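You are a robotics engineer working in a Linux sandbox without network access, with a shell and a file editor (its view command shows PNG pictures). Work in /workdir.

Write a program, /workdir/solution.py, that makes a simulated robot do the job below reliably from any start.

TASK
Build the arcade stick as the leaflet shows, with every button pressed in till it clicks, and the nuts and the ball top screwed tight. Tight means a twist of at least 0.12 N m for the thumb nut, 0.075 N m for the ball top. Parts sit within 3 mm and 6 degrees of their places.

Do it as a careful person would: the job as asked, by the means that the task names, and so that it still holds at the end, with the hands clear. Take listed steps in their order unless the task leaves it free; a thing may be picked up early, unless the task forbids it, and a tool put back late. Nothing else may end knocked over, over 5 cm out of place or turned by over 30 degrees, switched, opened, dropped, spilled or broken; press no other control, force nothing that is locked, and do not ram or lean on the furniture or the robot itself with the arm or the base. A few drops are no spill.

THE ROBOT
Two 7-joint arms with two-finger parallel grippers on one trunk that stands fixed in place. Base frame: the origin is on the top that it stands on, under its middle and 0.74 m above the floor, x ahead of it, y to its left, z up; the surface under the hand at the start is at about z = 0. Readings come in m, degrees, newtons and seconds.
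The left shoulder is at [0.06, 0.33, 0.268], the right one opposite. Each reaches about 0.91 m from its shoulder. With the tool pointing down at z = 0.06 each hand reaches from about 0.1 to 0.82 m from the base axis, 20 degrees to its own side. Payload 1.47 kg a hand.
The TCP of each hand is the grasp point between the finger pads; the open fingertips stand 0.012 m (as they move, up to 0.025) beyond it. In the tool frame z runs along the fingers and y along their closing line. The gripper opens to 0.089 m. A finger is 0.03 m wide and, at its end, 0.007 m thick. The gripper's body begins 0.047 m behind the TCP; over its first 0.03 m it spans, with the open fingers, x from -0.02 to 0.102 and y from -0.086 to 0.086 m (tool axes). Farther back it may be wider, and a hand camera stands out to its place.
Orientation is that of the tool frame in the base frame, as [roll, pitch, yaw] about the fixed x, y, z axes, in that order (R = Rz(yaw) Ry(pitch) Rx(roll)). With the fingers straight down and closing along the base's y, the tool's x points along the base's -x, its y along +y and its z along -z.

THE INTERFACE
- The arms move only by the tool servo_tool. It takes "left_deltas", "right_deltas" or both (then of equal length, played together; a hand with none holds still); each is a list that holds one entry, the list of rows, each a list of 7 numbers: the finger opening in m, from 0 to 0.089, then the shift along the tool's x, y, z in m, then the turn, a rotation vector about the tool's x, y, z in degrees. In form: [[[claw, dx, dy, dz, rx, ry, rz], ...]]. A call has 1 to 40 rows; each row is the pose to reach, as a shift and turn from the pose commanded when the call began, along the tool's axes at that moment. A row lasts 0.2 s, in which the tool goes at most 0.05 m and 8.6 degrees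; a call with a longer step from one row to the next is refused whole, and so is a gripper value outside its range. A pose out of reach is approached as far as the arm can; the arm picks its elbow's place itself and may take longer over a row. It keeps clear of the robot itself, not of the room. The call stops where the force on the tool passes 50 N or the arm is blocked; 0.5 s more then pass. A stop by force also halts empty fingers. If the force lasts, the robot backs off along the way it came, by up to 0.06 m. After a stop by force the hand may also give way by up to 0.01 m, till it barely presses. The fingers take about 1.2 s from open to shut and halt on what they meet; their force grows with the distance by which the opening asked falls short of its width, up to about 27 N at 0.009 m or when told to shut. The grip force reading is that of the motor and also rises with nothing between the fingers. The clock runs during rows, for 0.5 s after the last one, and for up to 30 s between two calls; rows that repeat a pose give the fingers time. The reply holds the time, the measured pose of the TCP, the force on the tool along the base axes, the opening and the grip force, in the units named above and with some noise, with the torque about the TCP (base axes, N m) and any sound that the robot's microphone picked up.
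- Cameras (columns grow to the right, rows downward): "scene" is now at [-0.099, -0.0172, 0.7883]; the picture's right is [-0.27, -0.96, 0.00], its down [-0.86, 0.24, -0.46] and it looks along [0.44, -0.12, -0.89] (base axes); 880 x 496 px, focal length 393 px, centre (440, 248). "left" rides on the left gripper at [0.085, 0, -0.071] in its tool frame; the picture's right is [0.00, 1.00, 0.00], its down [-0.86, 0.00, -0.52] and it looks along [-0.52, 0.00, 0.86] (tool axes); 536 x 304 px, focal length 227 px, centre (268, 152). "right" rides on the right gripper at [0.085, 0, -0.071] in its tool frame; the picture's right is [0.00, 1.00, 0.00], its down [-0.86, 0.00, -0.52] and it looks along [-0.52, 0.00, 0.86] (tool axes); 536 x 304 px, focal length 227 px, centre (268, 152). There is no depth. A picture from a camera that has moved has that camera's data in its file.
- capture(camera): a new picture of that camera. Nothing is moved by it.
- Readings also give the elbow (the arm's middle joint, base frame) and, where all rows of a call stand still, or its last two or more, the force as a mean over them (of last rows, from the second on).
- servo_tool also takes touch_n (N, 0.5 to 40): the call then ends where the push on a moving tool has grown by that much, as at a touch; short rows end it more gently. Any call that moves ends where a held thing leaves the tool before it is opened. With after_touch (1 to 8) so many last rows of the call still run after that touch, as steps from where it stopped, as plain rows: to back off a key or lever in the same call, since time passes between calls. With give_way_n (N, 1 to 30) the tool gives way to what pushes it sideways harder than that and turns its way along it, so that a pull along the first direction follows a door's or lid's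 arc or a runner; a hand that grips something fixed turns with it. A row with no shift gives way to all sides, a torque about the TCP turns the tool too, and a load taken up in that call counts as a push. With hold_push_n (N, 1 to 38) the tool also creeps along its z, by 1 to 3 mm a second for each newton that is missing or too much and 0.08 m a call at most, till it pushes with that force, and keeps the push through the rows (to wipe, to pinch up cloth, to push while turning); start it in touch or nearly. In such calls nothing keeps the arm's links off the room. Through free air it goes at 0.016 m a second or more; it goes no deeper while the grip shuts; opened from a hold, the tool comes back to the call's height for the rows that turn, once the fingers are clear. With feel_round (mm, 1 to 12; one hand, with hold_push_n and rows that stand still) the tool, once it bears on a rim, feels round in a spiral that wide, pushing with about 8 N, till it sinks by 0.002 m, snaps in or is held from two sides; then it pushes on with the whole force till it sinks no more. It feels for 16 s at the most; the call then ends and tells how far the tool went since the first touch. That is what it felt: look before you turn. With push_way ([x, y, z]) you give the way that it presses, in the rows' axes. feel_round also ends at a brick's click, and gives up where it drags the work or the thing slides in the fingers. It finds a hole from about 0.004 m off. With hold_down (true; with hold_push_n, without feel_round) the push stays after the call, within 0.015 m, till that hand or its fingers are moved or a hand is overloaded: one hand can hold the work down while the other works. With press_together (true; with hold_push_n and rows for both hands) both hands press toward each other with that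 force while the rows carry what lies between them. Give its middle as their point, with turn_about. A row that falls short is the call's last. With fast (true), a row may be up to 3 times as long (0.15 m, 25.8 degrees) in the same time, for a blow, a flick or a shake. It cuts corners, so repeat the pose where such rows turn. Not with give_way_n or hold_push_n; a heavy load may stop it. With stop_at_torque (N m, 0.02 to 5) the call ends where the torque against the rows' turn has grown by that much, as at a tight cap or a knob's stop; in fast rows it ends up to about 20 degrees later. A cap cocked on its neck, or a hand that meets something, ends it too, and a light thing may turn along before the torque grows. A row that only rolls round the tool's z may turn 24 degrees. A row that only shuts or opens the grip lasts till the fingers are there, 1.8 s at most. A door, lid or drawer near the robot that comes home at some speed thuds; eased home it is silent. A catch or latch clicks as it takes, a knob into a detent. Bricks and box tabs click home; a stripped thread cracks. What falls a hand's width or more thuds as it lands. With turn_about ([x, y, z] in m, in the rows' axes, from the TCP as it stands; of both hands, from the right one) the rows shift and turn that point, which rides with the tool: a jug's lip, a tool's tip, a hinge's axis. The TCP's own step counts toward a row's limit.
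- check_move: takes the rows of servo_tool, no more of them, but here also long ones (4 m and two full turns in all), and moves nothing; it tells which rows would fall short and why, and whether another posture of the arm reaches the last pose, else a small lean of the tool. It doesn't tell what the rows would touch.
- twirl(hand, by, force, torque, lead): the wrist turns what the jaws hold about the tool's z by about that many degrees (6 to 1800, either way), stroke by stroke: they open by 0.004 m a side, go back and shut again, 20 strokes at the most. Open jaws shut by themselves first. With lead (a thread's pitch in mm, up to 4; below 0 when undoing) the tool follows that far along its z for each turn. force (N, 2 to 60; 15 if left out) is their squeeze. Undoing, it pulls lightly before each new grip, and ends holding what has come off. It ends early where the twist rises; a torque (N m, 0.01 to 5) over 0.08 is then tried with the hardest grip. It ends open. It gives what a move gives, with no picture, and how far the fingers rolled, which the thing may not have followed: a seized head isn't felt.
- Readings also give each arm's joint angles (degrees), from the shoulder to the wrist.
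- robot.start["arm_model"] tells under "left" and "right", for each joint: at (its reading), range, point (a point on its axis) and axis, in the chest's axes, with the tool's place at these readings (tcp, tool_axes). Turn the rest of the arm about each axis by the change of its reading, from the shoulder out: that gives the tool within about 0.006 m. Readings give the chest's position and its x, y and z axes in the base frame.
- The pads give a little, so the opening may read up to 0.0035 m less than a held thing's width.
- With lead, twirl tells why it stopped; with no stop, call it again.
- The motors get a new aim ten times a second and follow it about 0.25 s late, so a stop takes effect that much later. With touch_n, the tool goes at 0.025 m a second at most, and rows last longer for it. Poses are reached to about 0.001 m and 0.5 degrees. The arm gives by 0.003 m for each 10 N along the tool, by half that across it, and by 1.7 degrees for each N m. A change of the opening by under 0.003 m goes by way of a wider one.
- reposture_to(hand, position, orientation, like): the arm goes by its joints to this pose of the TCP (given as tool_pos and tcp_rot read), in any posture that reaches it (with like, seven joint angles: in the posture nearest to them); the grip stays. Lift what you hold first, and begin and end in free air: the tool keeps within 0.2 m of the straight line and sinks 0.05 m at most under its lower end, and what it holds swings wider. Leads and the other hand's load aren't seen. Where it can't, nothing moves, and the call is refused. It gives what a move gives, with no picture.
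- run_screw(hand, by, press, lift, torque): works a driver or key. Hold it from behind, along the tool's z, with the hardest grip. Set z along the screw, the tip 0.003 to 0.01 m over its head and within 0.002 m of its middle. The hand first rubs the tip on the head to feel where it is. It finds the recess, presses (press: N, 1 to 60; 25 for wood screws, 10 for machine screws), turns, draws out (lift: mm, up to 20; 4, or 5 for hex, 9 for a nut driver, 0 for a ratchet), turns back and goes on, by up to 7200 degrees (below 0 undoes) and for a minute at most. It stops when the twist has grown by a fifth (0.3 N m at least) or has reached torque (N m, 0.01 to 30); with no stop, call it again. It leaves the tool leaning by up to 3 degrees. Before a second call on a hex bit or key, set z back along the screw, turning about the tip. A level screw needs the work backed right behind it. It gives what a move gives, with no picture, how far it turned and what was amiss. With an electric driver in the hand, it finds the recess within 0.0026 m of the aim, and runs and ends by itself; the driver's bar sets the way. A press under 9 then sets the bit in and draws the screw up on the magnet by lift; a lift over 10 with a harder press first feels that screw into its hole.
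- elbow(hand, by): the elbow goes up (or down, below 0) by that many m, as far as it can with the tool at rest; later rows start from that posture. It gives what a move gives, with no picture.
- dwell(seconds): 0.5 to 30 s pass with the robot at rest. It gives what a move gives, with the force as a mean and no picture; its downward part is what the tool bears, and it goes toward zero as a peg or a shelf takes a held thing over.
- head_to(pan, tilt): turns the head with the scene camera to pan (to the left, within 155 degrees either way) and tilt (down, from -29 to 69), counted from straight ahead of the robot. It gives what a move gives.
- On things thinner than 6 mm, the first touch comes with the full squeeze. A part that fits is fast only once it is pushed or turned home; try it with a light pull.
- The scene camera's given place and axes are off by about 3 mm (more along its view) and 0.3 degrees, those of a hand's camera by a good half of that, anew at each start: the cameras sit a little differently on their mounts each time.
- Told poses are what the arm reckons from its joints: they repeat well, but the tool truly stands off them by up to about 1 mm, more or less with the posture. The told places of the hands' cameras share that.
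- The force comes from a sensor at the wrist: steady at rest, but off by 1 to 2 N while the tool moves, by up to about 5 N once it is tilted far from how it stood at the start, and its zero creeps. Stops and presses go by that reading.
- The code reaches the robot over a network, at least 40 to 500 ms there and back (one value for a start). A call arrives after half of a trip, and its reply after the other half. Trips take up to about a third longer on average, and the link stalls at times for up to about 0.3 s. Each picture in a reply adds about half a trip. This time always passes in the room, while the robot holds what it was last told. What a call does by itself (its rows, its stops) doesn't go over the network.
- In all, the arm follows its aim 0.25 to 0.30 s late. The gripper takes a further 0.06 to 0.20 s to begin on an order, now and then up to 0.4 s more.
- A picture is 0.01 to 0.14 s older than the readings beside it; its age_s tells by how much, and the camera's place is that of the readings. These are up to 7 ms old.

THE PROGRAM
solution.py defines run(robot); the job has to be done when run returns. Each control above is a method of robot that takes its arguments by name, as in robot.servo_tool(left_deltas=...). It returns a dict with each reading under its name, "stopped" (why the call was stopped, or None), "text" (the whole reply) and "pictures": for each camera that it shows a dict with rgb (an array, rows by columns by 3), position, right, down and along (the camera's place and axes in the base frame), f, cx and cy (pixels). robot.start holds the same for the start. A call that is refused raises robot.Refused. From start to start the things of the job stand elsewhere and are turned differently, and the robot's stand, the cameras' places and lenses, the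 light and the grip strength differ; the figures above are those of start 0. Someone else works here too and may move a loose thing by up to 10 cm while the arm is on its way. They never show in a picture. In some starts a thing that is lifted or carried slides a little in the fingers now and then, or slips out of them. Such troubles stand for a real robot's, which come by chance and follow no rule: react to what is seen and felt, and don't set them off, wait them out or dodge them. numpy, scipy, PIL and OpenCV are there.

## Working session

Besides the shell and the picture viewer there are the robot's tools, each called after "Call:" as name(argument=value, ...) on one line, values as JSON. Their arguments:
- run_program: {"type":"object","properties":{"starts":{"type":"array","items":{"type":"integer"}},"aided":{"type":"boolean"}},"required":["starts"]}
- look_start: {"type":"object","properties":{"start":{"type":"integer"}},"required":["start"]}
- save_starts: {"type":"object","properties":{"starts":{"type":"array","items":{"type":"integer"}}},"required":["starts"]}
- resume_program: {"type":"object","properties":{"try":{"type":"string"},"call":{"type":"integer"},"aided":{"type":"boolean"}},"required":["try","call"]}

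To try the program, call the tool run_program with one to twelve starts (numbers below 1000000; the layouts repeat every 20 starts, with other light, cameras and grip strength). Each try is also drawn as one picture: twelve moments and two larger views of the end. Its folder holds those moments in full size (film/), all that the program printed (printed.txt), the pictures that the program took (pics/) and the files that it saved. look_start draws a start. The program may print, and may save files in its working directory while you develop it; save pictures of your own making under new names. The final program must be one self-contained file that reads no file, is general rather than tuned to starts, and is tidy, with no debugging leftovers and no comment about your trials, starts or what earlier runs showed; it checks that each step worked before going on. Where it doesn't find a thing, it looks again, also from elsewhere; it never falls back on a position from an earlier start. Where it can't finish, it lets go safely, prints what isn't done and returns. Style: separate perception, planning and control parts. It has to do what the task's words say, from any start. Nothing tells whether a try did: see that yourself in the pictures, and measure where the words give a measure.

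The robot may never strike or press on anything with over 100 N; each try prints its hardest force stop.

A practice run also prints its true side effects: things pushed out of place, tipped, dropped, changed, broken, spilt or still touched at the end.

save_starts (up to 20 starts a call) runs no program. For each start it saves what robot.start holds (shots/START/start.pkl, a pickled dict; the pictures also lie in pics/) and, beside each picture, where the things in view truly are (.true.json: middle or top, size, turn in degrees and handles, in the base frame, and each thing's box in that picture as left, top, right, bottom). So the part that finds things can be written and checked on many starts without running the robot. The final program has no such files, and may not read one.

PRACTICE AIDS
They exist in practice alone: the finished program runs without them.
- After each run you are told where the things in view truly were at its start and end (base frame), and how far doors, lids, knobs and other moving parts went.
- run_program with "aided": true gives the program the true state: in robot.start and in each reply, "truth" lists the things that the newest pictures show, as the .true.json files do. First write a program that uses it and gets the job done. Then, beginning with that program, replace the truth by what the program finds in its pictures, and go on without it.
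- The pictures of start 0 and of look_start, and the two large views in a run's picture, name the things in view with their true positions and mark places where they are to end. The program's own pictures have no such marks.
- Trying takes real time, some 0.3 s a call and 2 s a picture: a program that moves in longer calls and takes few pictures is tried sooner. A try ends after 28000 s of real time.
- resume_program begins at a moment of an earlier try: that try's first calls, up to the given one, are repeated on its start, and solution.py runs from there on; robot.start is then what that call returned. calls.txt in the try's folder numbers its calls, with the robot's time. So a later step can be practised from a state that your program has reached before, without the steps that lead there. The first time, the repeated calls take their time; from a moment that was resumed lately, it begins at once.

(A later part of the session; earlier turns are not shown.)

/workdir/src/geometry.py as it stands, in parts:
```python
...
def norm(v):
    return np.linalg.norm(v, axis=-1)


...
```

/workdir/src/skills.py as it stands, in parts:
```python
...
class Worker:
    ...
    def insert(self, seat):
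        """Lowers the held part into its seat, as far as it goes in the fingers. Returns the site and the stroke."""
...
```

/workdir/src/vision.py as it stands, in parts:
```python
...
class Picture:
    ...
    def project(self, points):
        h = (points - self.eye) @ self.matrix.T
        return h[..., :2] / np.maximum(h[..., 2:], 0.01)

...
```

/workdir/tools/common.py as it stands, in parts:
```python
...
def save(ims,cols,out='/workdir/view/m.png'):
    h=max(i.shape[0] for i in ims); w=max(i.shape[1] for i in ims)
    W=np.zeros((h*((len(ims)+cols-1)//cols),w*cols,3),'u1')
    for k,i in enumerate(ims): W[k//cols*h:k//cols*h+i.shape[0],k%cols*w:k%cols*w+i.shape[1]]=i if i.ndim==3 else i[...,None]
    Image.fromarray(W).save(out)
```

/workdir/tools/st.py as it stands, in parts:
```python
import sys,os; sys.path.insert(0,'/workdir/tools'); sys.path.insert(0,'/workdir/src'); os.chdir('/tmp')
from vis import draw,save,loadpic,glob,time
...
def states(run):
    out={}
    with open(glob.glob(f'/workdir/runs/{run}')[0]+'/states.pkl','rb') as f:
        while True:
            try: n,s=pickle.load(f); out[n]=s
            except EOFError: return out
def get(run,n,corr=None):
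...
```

```bash
cd /workdir && cat > tools/pics.py <<'EOF'
import sys; sys.path.insert(0,'/workdir/tools')
from st import *
ims=[]
for a in sys.argv[1:]:
    run,lo,cnt=a.split(':'); S=sorted(n for n in states(run) if n>=int(lo))[:int(cnt)]; print(run,S)
    for n in S:
        im=cv2.cvtColor(cv2.imread(get(run,n).file),cv2.COLOR_BGR2RGB); cv2.putText(im,f'{run[-3:]} {n}',(4,14),0,.5,(255,255,0)); ims.append(im)
save(ims,3)
EOF
python3 tools/pics.py 040_start124:56:3 040_start126:57:3 040_start127:287:3 040_start120:244:3; cat src/finders.py
```

```text
040_start124 [57, 60, 63]
040_start126 [58, 61, 64]
040_start127 [288, 292, 295]
040_start120 [245, 248, 251]
from vision import *
# ============================================================================
# Perception: finding the room and the parts
# ============================================================================

CELL = 0.0025
TABLE_X = np.arange(-0.07, 0.74, CELL)
TABLE_Y = np.arange(-1.05, 0.50, CELL)


def table_grid(z):
    return np.dstack([*np.meshgrid(TABLE_X, TABLE_Y, indexing='ij'), np.full((len(TABLE_X), len(TABLE_Y)), z)])


def from_above(pictures, z, value):
    """The mean of `value(picture, pixels, points)` over the pictures that see each cell of the level z, and their count."""
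    points = table_grid(z)
    total, count = np.zeros((2, *points.shape[:2]), np.float32)
    for picture in pictures:
        pixels = picture.project(points)
        seen = picture.at(picture.clear, pixels)
        total[seen] += value(picture, pixels[seen], points[seen])
        count += seen
    return total / np.maximum(count, 1), count


def colour_from_above(pictures, z, colours):
    return from_above(pictures, z, lambda picture, pixels, _: picture.at(picture.coloured(colours), pixels))[0]


def lines_from_above(pictures, direction):
    """How much each cell of the table looks like an edge that runs along `direction`."""
    def agreement(picture, pixels, points):
        tx, ty = unit(picture.project(points + MM * np.array(direction)) - pixels).T
        return np.sum(picture.at(picture.edges, pixels) * np.c_[ty * ty - tx * tx, -2 * tx * ty], 1)
    return from_above(pictures, 0.0, agreement)


def find_wall(pictures, left_of_it):
    """The y of the line where the table meets the wall on the right, or None."""
    agreement, count = lines_from_above(pictures, (1, 0, 0))
    length = (count > 0).sum(0) * CELL
    score = agreement.sum(0) * CELL / np.maximum(length, 0.3) * (TABLE_Y < left_of_it)
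    if score.max() < 0.4:
        return None
    nearest = TABLE_Y[score > max(0.4, 0.75 * score.max())].max()
    around = (TABLE_Y > nearest - 0.015) & (TABLE_Y < nearest + CELL) & (score > 0.3)
    return float(np.average(TABLE_Y[around], weights=score[around]))


def find_leaflets(pictures, beyond):
    """The long edges across the back of the table at x > `beyond`, as (y from, y to, x)."""
    agreement, _ = lines_from_above(pictures, (0, 1, 0))
    edge = cv2.blur(cv2.dilate(agreement, np.ones((3, 1))), (9, 1)) > 0.45
    edge = cv2.morphologyEx((edge & (TABLE_X > beyond)[:, None]).astype(np.uint8), cv2.MORPH_CLOSE, np.ones((1, 5)))
    edge = cv2.morphologyEx(edge, cv2.MORPH_OPEN, np.ones((1, int(0.17 / CELL) | 1)))
    leaflets = []
    for left, top, width, *_ in sorted(cv2.connectedComponentsWithStats(edge)[2][1:].tolist(), key=lambda box: box[1]):
        low, high, foot = TABLE_Y[left] - 0.008, TABLE_Y[left + width - 1] + 0.008, TABLE_X[top] + CELL
        if not any(a < (low + high) / 2 < b for a, b, _ in leaflets):
            leaflets.append((low, high, foot))
    return leaflets


def stencil(size, inside):
    """A filter that averages over the cells within `size` of its middle where `inside(points)` holds."""
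    ticks = np.arange(-int(size / CELL), int(size / CELL) + 1) * CELL
    weights = inside(np.dstack(np.meshgrid(ticks, ticks, indexing='ij'))).astype(np.float32)
    return weights / weights.sum()


def peaks(score, least, apart, most):
    """Table positions of the strongest local maxima."""
    score, found, cells = score.copy(), [], int(apart / CELL)
    while len(found) < most and score.max() > least:
        i, j = np.unravel_index(score.argmax(), score.shape)
        found.append(np.array([TABLE_X[i], TABLE_Y[j], 0.0]))
        cv2.circle(score, (int(j), int(i)), cells, 0, -1)
    return found


def find_case(pictures):
    """The open case, by its navy rim."""
    navy = colour_from_above(pictures, CASE.height, CASE.colours)
    guesses = []
    for yaw in range(-150, -29, 10):
        def band(low, high):
            edge = Solid(np.zeros(2), 0, 0, CASE.half, yaw)
            return stencil(0.17, lambda xy: (edge.plan_distance(xy) > low) & (edge.plan_distance(xy) < high))
        score = cv2.filter2D(navy, -1, band(-0.01, 0) - 0.5 * band(-1, -0.035) - 0.7 * band(0.015, 0.03))
        guesses += [(score.max(), upright(p, yaw)) for p in peaks(score, 0.25, 0.1, 1)]
    if not guesses:
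        return None
    pose = search(pictures, CASE.shape, max(guesses, key=lambda guess: guess[0])[1], 0.012, 0.0015, np.arange(-7, 7.1, 1))
    fit = refine(pictures, CASE.shape, pose, SLIDE_AND_TURN)
    return fit if fit.quality > 0.35 else None


def colour_filter(kind):
    """A filter that answers to the patch of colour that a part makes from above; of the panel, that is the printed ring."""
    if kind is PANEL:
        return sum(weight * stencil(0.046, lambda xy: np.abs(norm(xy) - radius) < 0.003)
                   for radius, weight in ((0.021, -0.6), (0.031, 1), (0.041, -0.6)))
    size = kind.radius or kind.half[1]
    surround = stencil(3 * size, lambda xy: (norm(xy) > 2 * size) & (norm(xy) < 3 * size))
    return stencil(3 * size, lambda xy: norm(xy) < size) - (0.3 if kind is LEVER else 0.7) * surround


def find_panel(pictures, z=STAND_HEIGHT[PANEL], least=0.35):
    """The panel, at the height z or on the table, by its printed ring and its holes."""
    teal = colour_from_above(pictures, z + PANEL.height, PANEL.colours)
    to_ring = Pose(np.r_[LEVER_AT * MM, 0])
    about_ring = PANEL.shape.placed(to_ring.inverse())
    fits = []
    for centre in peaks(cv2.filter2D(teal, -1, colour_filter(PANEL)), 0.12, 0.05, 3):
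        near = sorted(pictures, key=lambda picture: norm(picture.eye - centre) - picture.sees(centre))[:2]
        pose = search(near, about_ring, upright(centre + z * UP), 0.004, 0.002, np.arange(0, 360, 3.0))
        pose = search(near, about_ring, pose, 0.003, 0.001, np.arange(-3, 3.1, 1))
        fits.append(refine(pictures, PANEL.shape, pose @ to_ring.inverse(), SLIDE_AND_TURN))
        if fits[-1].quality > 0.5:
            break
    if z < CASE.height:
        fits += [refine(pictures, PANEL.shape, fit.pose.raised(-z), SLIDE_AND_TURN, (8, 5, 2.5, 1.5)) for fit in fits]
    return max((fit for fit in fits if fit.quality > least and fit.seen > 0.1), key=lambda fit: fit.quality, default=None)


LEAST_COLOUR = {LEVER: 0.05, BOARD: 0.17, NUT: 0.3, WHITE: 0.3, WASHER: 0.4}
SEARCH_SPAN = {LEVER: 0.044, SLEEVE: 0.017}
USUAL_QUALITY = {LEVER: 0.8, BOARD: 0.8, NUT: 0.85, SLEEVE: 0.8, WASHER: 0.8, BALL: 0.9}


def merit(kind, fit):
    """A fit's quality in relation to what a true part of this kind reaches."""
    return fit.quality / USUAL_QUALITY.get(kind, 0.68)


def match_part(picture, kind, pose, span):
    """The best fit of an upright part of this kind near `pose`, at any turn."""
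    step = 1.3 * picture.pixel_size(pose.p)
    if kind.symmetry:
        pose = search([picture], kind.shape, pose, span, max(1.7 * step, 0.002), np.arange(0, kind.symmetry, 7.5), count=60)
        pose = search([picture], kind.shape, pose, 0.004, step, (-5, -2.5, 0, 2.5, 5))
        return refine([picture], kind.shape, pose, SLIDE_AND_TURN)
    return refine([picture], kind.shape, search([picture], kind.shape, pose, span, step), SLIDE)


def find_parts(picture, kinds, likely):
    """The upright parts (kind, fit) that the picture shows, the surest first; `likely(points)` weighs the places."""
    found = []
    for kind in kinds:
        foot = STAND_HEIGHT.get(kind, 0.0)
        level = foot + 0.7 * kind.height
        size = kind.radius or kind.half[1]
        colour = colour_from_above([picture], level, kind.colours)
        colour[colour > 0] *= likely(table_grid(level)[colour > 0])
        least = LEAST_COLOUR.get(kind, 0.45)
        for centre in peaks(cv2.filter2D(colour, -1, colour_filter(kind)), 0.6 * least, 1.6 * size, kind.count + 5):
            fit = match_part(picture, kind, upright(centre + foot * UP), SEARCH_SPAN.get(kind, 0.6 * size + 0.003))
            if merit(kind, fit) > 0.68 and fit.seen > 0.6 and colour_share(picture, kind.shape, fit.pose, kind.colours) > least:
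                found.append((kind, fit))
    distinct = []
    for kind, fit in sorted(found, key=lambda entry: -merit(*entry)):
        if not any(overlap(kind, fit.pose, other, known.pose) for other, known in distinct):
            distinct.append((kind, fit))
    return distinct


def sight_held(picture, kind, expected):
    """Fits a part that is held at about `expected` and may have slid down or swung in the fingers."""
    flat = SLIDE_AND_TURN if kind.symmetry else SLIDE
    starts = [search([picture], kind.shape, expected.raised(-slid * MM), 0.004, 0.0006) for slid in (0, 4, 8)]
    fit = refine([picture], kind.shape, starts[0], flat, count=300)
    slid = max((refine([picture], kind.shape, start, flat + (2,), count=300) for start in starts), key=lambda fit: fit.quality)
    log('      held0', (fit.pose.p - expected.p) / MM, round(fit.quality, 2), 'slid', (slid.pose.p - expected.p) / MM, round(slid.quality, 2))  # DEV
    if norm(fit.pose.p - expected.p) > 0.002 or fit.quality < 0.8 * slid.quality:
        fit = slid
    swung = refine([picture], kind.shape, fit.pose, flat + (2, 3, 4), count=300)
    return swung if kind is not BALL and swung.pose.tilt > 5 and swung.quality > fit.quality else fit


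def overlap(kind, pose, other, other_pose):
    """Whether two parts could not both stand where they are said to."""
    return norm(pose.p[:2] - other_pose.p[:2]) < sum(k.radius or k.half[1] for k in (kind, other)) - 0.006


# ============================================================================
# Perception: parts that have fallen and may lie any way
# ============================================================================

PATCH_MIDDLE = {PANEL: (*LEVER_AT, 3), LEVER: (0, 0, 20), BOARD: (0, 0, 1), BALL: (0, 0, 14.85)}
STANCE_TILTS = {PANEL: (0, 9, 18), SLEEVE: (0, 45, 90), WASHER: (0, 20, 45), BALL: (0,)}


def patch_of(kind):
    """The middle of the part's patch of colour, in the part's frame."""
    return np.array(PATCH_MIDDLE.get(kind, (0, 0, kind.height / 2 / MM))) * MM


def least_colour(kind):
    return 0.02 if kind is PANEL else 0.6 * LEAST_COLOUR.get(kind, 0.45)


def stances(kind, tilt):
    """Orientations with this tilt, spaced finely enough to start a fit from."""
    step, spin = (6, 45) if kind is PANEL else (15, 90)
    if tilt % 180 == 0:
        return [rot_z(heading) @ rot_y(tilt) for heading in range(0, kind.symmetry or 1, step)]
    return [rot_z(heading) @ rot_y(tilt) @ rot_z(turn) for heading in range(0, 360, step) for turn in range(0, kind.symmetry or 1, spin)]


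def patch_middle(pictures, kind, near, stiffness):
    """The point where the pictures show the middle of a patch in the colours of this kind; `stiffness` holds it at `near`."""
    radius = min(np.hypot(kind.reach, kind.height / 2), 0.04) + 0.005
    for grown in (1.7, 1.3, 1, 1):
        across, eyes = [np.diag(stiffness)], [near]
        for picture in pictures:
            rays = unit(picture.rays(np.argwhere(picture.coloured(kind.colours))[:, ::-1]))
            rays = rays[norm(np.cross(rays, near - picture.eye)) < grown * radius]
            if len(rays):
                ray = unit(rays.mean(0))
                across.append(np.eye(3) - np.outer(ray, ray))
                eyes.append(picture.eye)
        near = np.linalg.solve(np.sum(across, 0), np.einsum('kij,kj->i', across, eyes))
    return near


def fit_fallen(pictures, kind, near, floor):
    """The best fit, in any stance, of a part whose patch of colour lies at about `near`, on the `floor` or on something higher."""
    to_middle = Pose(patch_of(kind))
    shape, soft = ALL_ROUND[kind].placed(to_middle.inverse()), [picture.softened() for picture in pictures]
    span = {PANEL: 0.003, LEVER: 0.026, WHITE: 0.026, SLEEVE: 0.018, WASHER: 0.018}.get(kind, 0.01)
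    on_floor, aloft = (patch_middle(pictures, kind, near, (0.01, 0.01, hold)) for hold in (100, 0.02))

    def start(R):
        resting = Pose((*on_floor[:2], floor - (np.vstack(shape.pieces) @ R[2]).min()), R)
        shifts = [disc_of_shifts(span, 0.002)]
        shifts += [disc_of_shifts(0.004, 0.002) + place - resting.p for place in aloft + np.outer((-0.004, 0, 0.004), UP) if place[2] > resting.p[2]]
        return best_shift(soft, shape, resting, np.vstack(shifts), 60)

    def worth(fit):
        rest = fit.pose(np.vstack(shape.pieces))[:, 2].min() - floor
        return fit.quality * min(fit.seen + 0.3, 1) * np.interp(rest, (-0.005, -0.002, 0.002, 0.004), (0.5, 1, 1, 0.88))

    starts = [pose for tilt in STANCE_TILTS.get(kind, (0, 45, 87, 135, 180))
              for _, pose in sorted(map(start, stances(kind, tilt)), key=lambda entry: -entry[0])[:5]]
    for picture in pictures * (len(pictures) > 1):
        pose = fit_fallen([picture], kind, near, floor).pose @ to_middle
        along_the_ray = np.outer(np.arange(-0.006, 0.036, 0.0015), unit(picture.eye - pose.p))
        starts.append(best_shift(soft, shape, pose, along_the_ray, 60)[1])
    fits = [refine(pictures, shape, pose, ANY_WAY, (3, 2, 1.5, 1.5)) for pose in starts]
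    fit = max(fits, key=worth)
    if kind is BALL:
        fit.pose.R = ball_stance(pictures, fit.pose.p)
    return Fit(fit.pose @ to_middle.inverse(), worth(fit), fit.seen)


def ball_stance(pictures, centre):
    """The ball's axes, from the dark spot that its threaded hole makes; upright if no picture shows that."""
    axes = rot_z(np.arange(0, 360, 4))[:, None] @ rot_y(np.arange(40, 181, 4))
    axes = axes.reshape(-1, 3, 3)
    spots = centre + np.vstack([(0, 0, -0.01485), drum(5.5, -14.85)[::8]]) @ np.swapaxes(axes, 1, 2)
    darkness = np.zeros(len(axes))
    for picture in pictures:
        red = picture.at(picture.rgb[..., 0], picture.project(spots))
        facing = np.sum(unit(spots[:, 0] - picture.eye) * axes[..., 2], 1) > 0.3
        darkness += facing * picture.sees(spots).all(1) * np.maximum(1 - red[:, 0] / red[:, 1:].min(1), 0)
    return axes[darkness.argmax()] if darkness.max() > 0.2 else np.eye(3)
```

View /workdir/view/m.png

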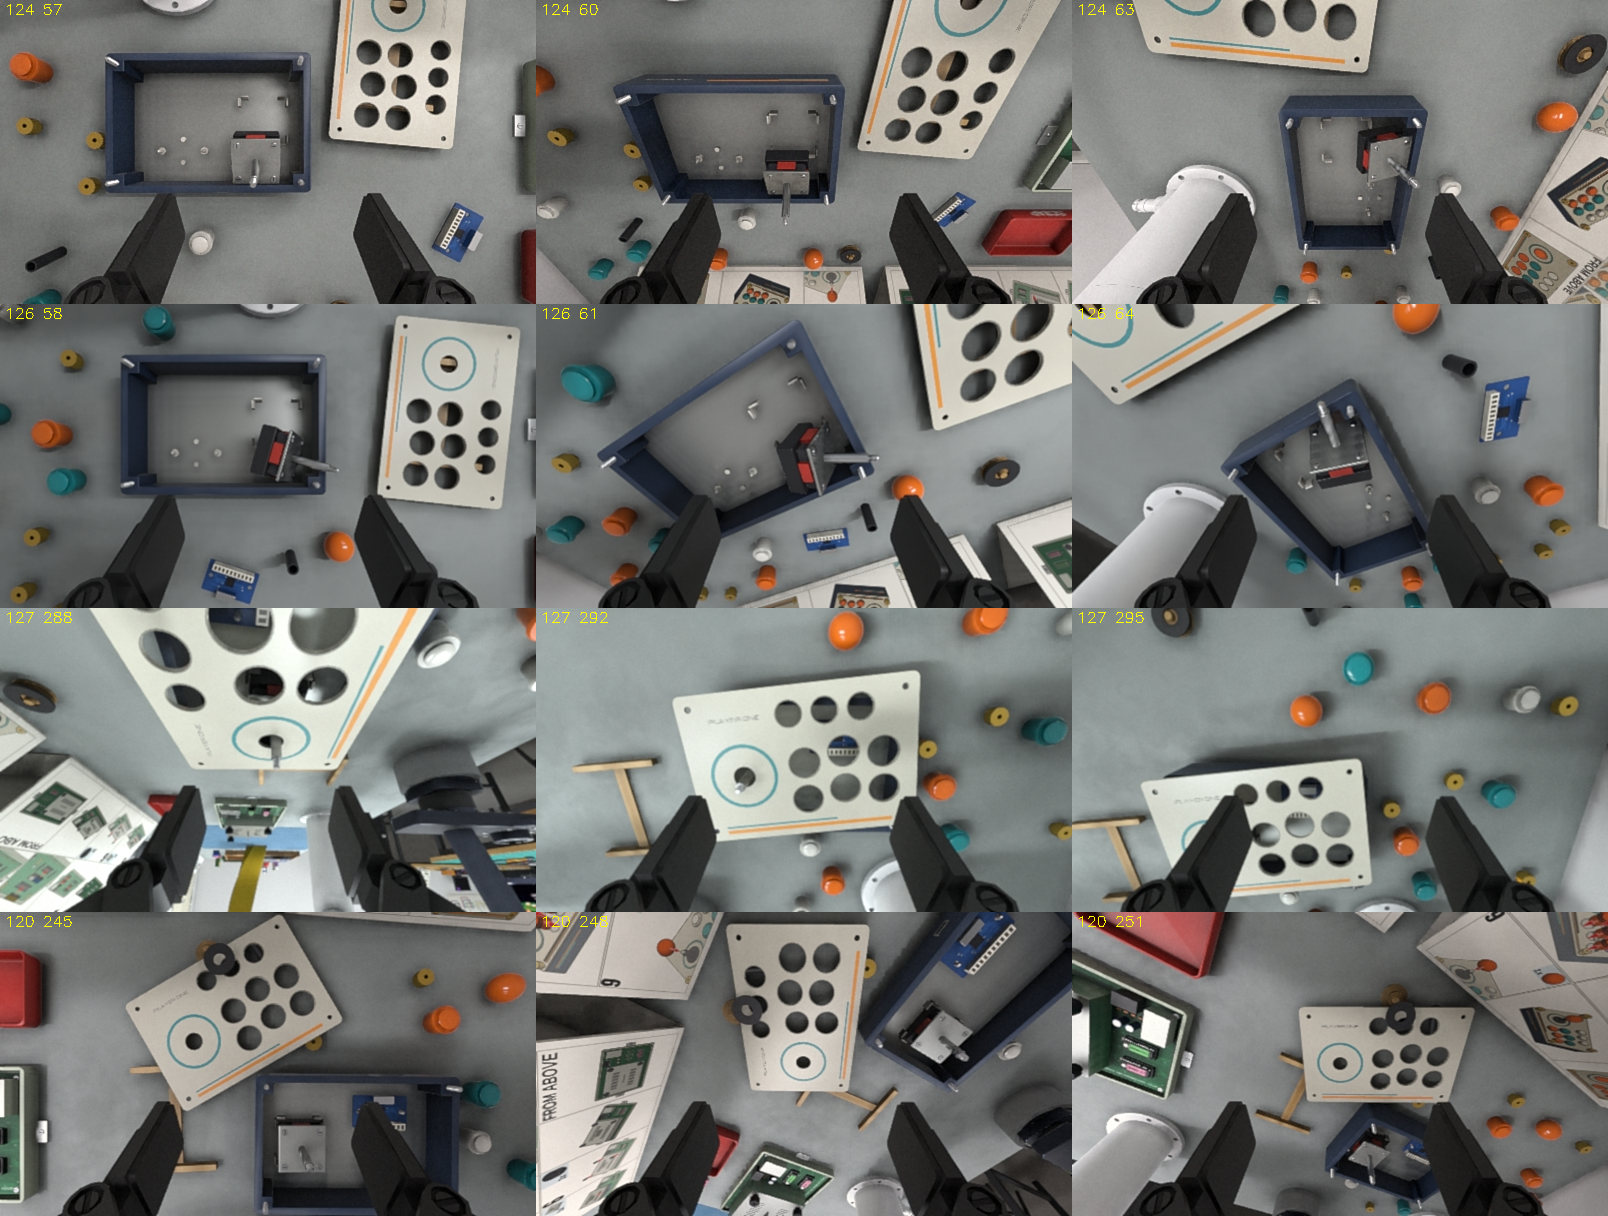

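```bash
cd /workdir && for r in 121 122 125; do grep -n -B3 -A3 "identify thumb" runs/040_start$r/log.txt | grep -E "identify|TRUE|picture" | head -5 | cut -c1-140; done; cat > /tmp/a.py <<'EOF'
import sys; sys.path.insert(0,'/workdir/tools')
from st import *
ims=[]
for run,P in (('040_start121',(.176,-.142,.01)),('040_start122',(.536,-.595,.01)),('040_start125',(.443,-.393,.01))):
    S=states(run); n0=next(n for n in sorted(S) if any(a[0]=='thumb nut' and a[5] and norm(a[1][:2]-P[:2])<.02 for a in S[n]['loose']))
    ns=[n for n in sorted(S) if n<n0][-3:]; print(run,ns,n0,S[n0]['room'])
    for n in ns:
        p=get(run,n); uv=p.project(np.array(P)); im=cv2.getRectSubPix(p.rgb.astype('u1'),(130,100),tuple(map(float,uv))); ims.append(cv2.resize(im,None,fx=3,fy=3,interpolation=cv2.INTER_CUBIC))
save(ims,3)
EOF
python3 /tmp/a.py; sed -n 30,97p src/geometry.py | grep -n -A40 "class Solid"; grep -n -A22 "^class Room" src/*.py
```

```text
138-  picture 204 374.3 [ 167.3 -126.   108.4] [ 59. -41.   4. 172.   3.  49. -60.]
139-  picture 207 380.8 [ 168.8 -137.7  109.1] [ 64. -42.  10. 173. -10.  52. 108.]
140-  picture 210 388.8 [ 160.5 -151.   108.6] [  50.  -51.   14.  176.   14.   55. -159.]
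141:   identify thumb nut [ 176.11 -141.9    15.74] axis [ 0.01 -0.   -1.  ] 179.7 0.64 1.0
142-    TRUE [176, -142, 8] yaw 10.0 tilt 180 z [0.0, 0.016]
146-  picture 228 461.7 [ 524.9 -582.8  111. ] [ -41.   20.   14.  112.   -6.   49. -144.]
147-  picture 231 470.0 [ 524.7 -613.5  110.8] [-41.  22.  10. 109.  -5.  50.  92.]
148-  picture 234 475.1 [ 526.6 -593.5  111.9] [-48.  14.  19. 126. -10.  26.   7.]
149:   identify thumb nut [ 538.19 -589.34    9.21] axis [-0.38 -0.93  0.  ] 89.8 0.57 0.96
150-    TRUE [535, -597, 9] yaw -23.0 tilt 90 z [-0.004, 0.022]
129-  picture 198 362.2 [ 435.3 -374.3  110.7] [ -38.   -8.   31.  146.    6.   41. -131.]
130-  picture 201 371.0 [ 428.  -399.   110.4] [-34.  -8.  24. 146.   5.  41. 135.]
131-  picture 204 375.9 [ 453.5 -406.2  110.3] [-28.  -2.  18. 141.   1.  42.  48.]
132:   identify thumb nut [ 440.36 -396.52    5.28] axis [0.46 0.71 0.53] 57.7 0.79 0.81
133-    TRUE [445, -390, 9] yaw 21.0 tilt 57 z [-0.006, 0.025]
040_start121 [204, 207, 210] 214 (-0.5964648587319411, [(np.float64(-0.4705000000000126), np.float64(-0.029500000000021627), np.float64(0.5125000000000004)), (np.float64(0.036999999999976614), np.float64(0.36299999999997), np.float64(0.5350000000000004))])
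040_start122 [228, 231, 234] 238 (-0.7940578720210987, [(np.float64(-0.16800000000001902), np.float64(0.23299999999997278), np.float64(0.5350000000000004)), (np.float64(-0.6080000000000096), np.float64(-0.16450000000001874), np.float64(0.5375000000000005))])
040_start125 [198, 201, 204] 208 (-0.6944444587290499, [(np.float64(-0.5355000000000112), np.float64(-0.09200000000002029), np.float64(0.5350000000000004)), (np.float64(-0.06300000000002126), np.float64(0.26299999999997214), np.float64(0.5375000000000005))])
src/parts.py:142:class Room:
src/parts.py-143-    """The fixed surroundings: the wall on the right, and the leaflets (y from, y to, x of the foot) that lean at the back."""
src/parts.py-144-    wall_y: float
src/parts.py-145-    leaflets: list
src/parts.py-146-
src/parts.py-147-    LEAFLET_NORMAL = np.array([-0.81, 0.0, 0.587])
src/parts.py-148-    LEAFLET_HEIGHT = 0.27
src/parts.py-149-    LEAFLET_DEPTH = 0.19
src/parts.py-150-
src/parts.py-151-    def distance(self, points):
src/parts.py-152-        x, y, z = np.moveaxis(points, -1, 0)
src/parts.py-153-        gap = np.minimum(y - self.wall_y, min(foot for *_, foot in self.leaflets) + self.LEAFLET_DEPTH - x)
src/parts.py-154-        for low, high, foot in self.leaflets:
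src/parts.py-155-            front = np.maximum((points - (foot, 0, 0)) @ self.LEAFLET_NORMAL, z - self.LEAFLET_HEIGHT)
src/parts.py-156-            beside = np.maximum(low - y, y - high)
src/parts.py-157-            gap = np.minimum(gap, np.hypot(np.maximum(front, 0), np.maximum(beside, 0)) + np.minimum(np.maximum(front, beside), 0))
src/parts.py-158-        return gap
src/parts.py-159-
src/parts.py-160-
```

View /workdir/view/m.png

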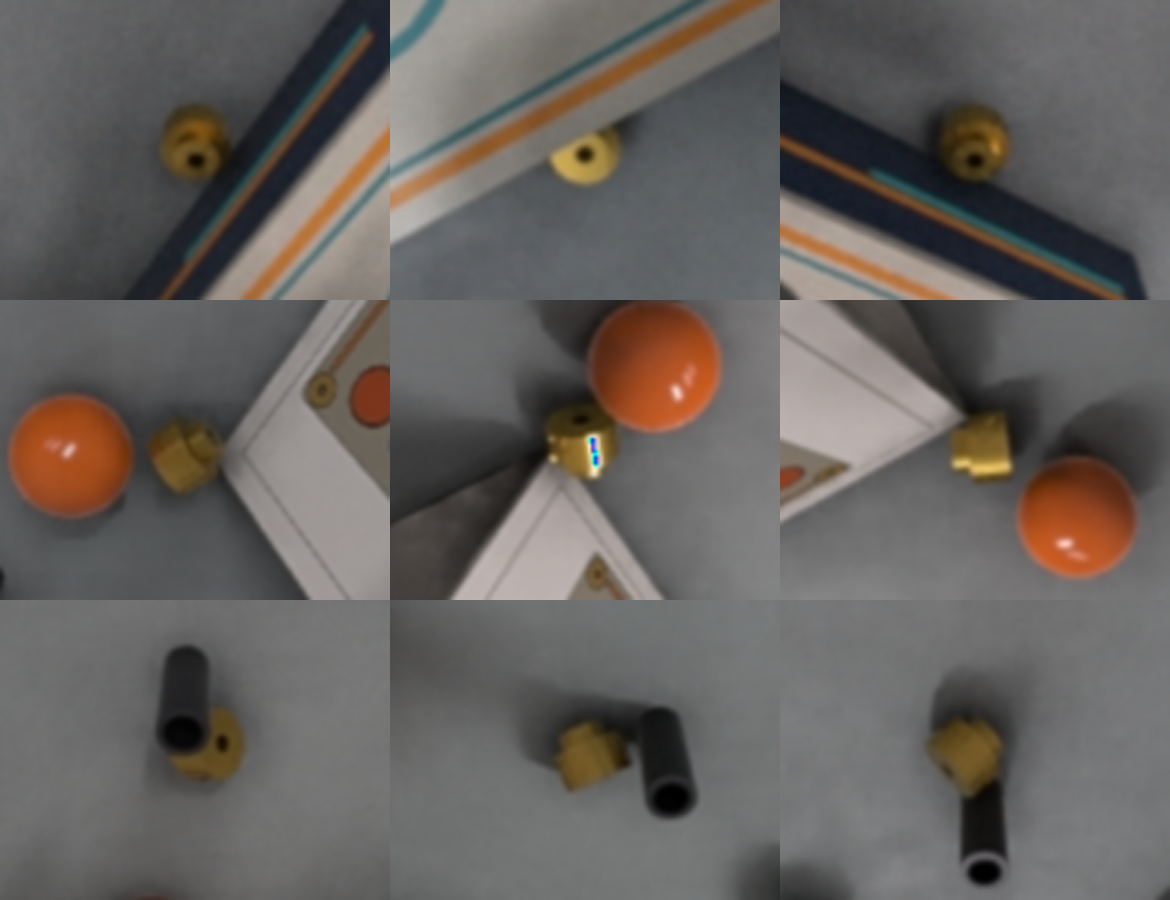

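```bash
cd /workdir; ls; wc -l src/*.py
```

```text
backup
exp
pics
runs
shots
solution.py
src
start0
tools
view
   129 src/control.py
   267 src/finders.py
    97 src/geometry.py
   217 src/grasps.py
   223 src/job.py
    84 src/kin.py
   160 src/parts.py
   192 src/planning.py
   150 src/robot_model.py
   323 src/scene.py
   443 src/skills.py
   279 src/vision.py
  2564 total
```

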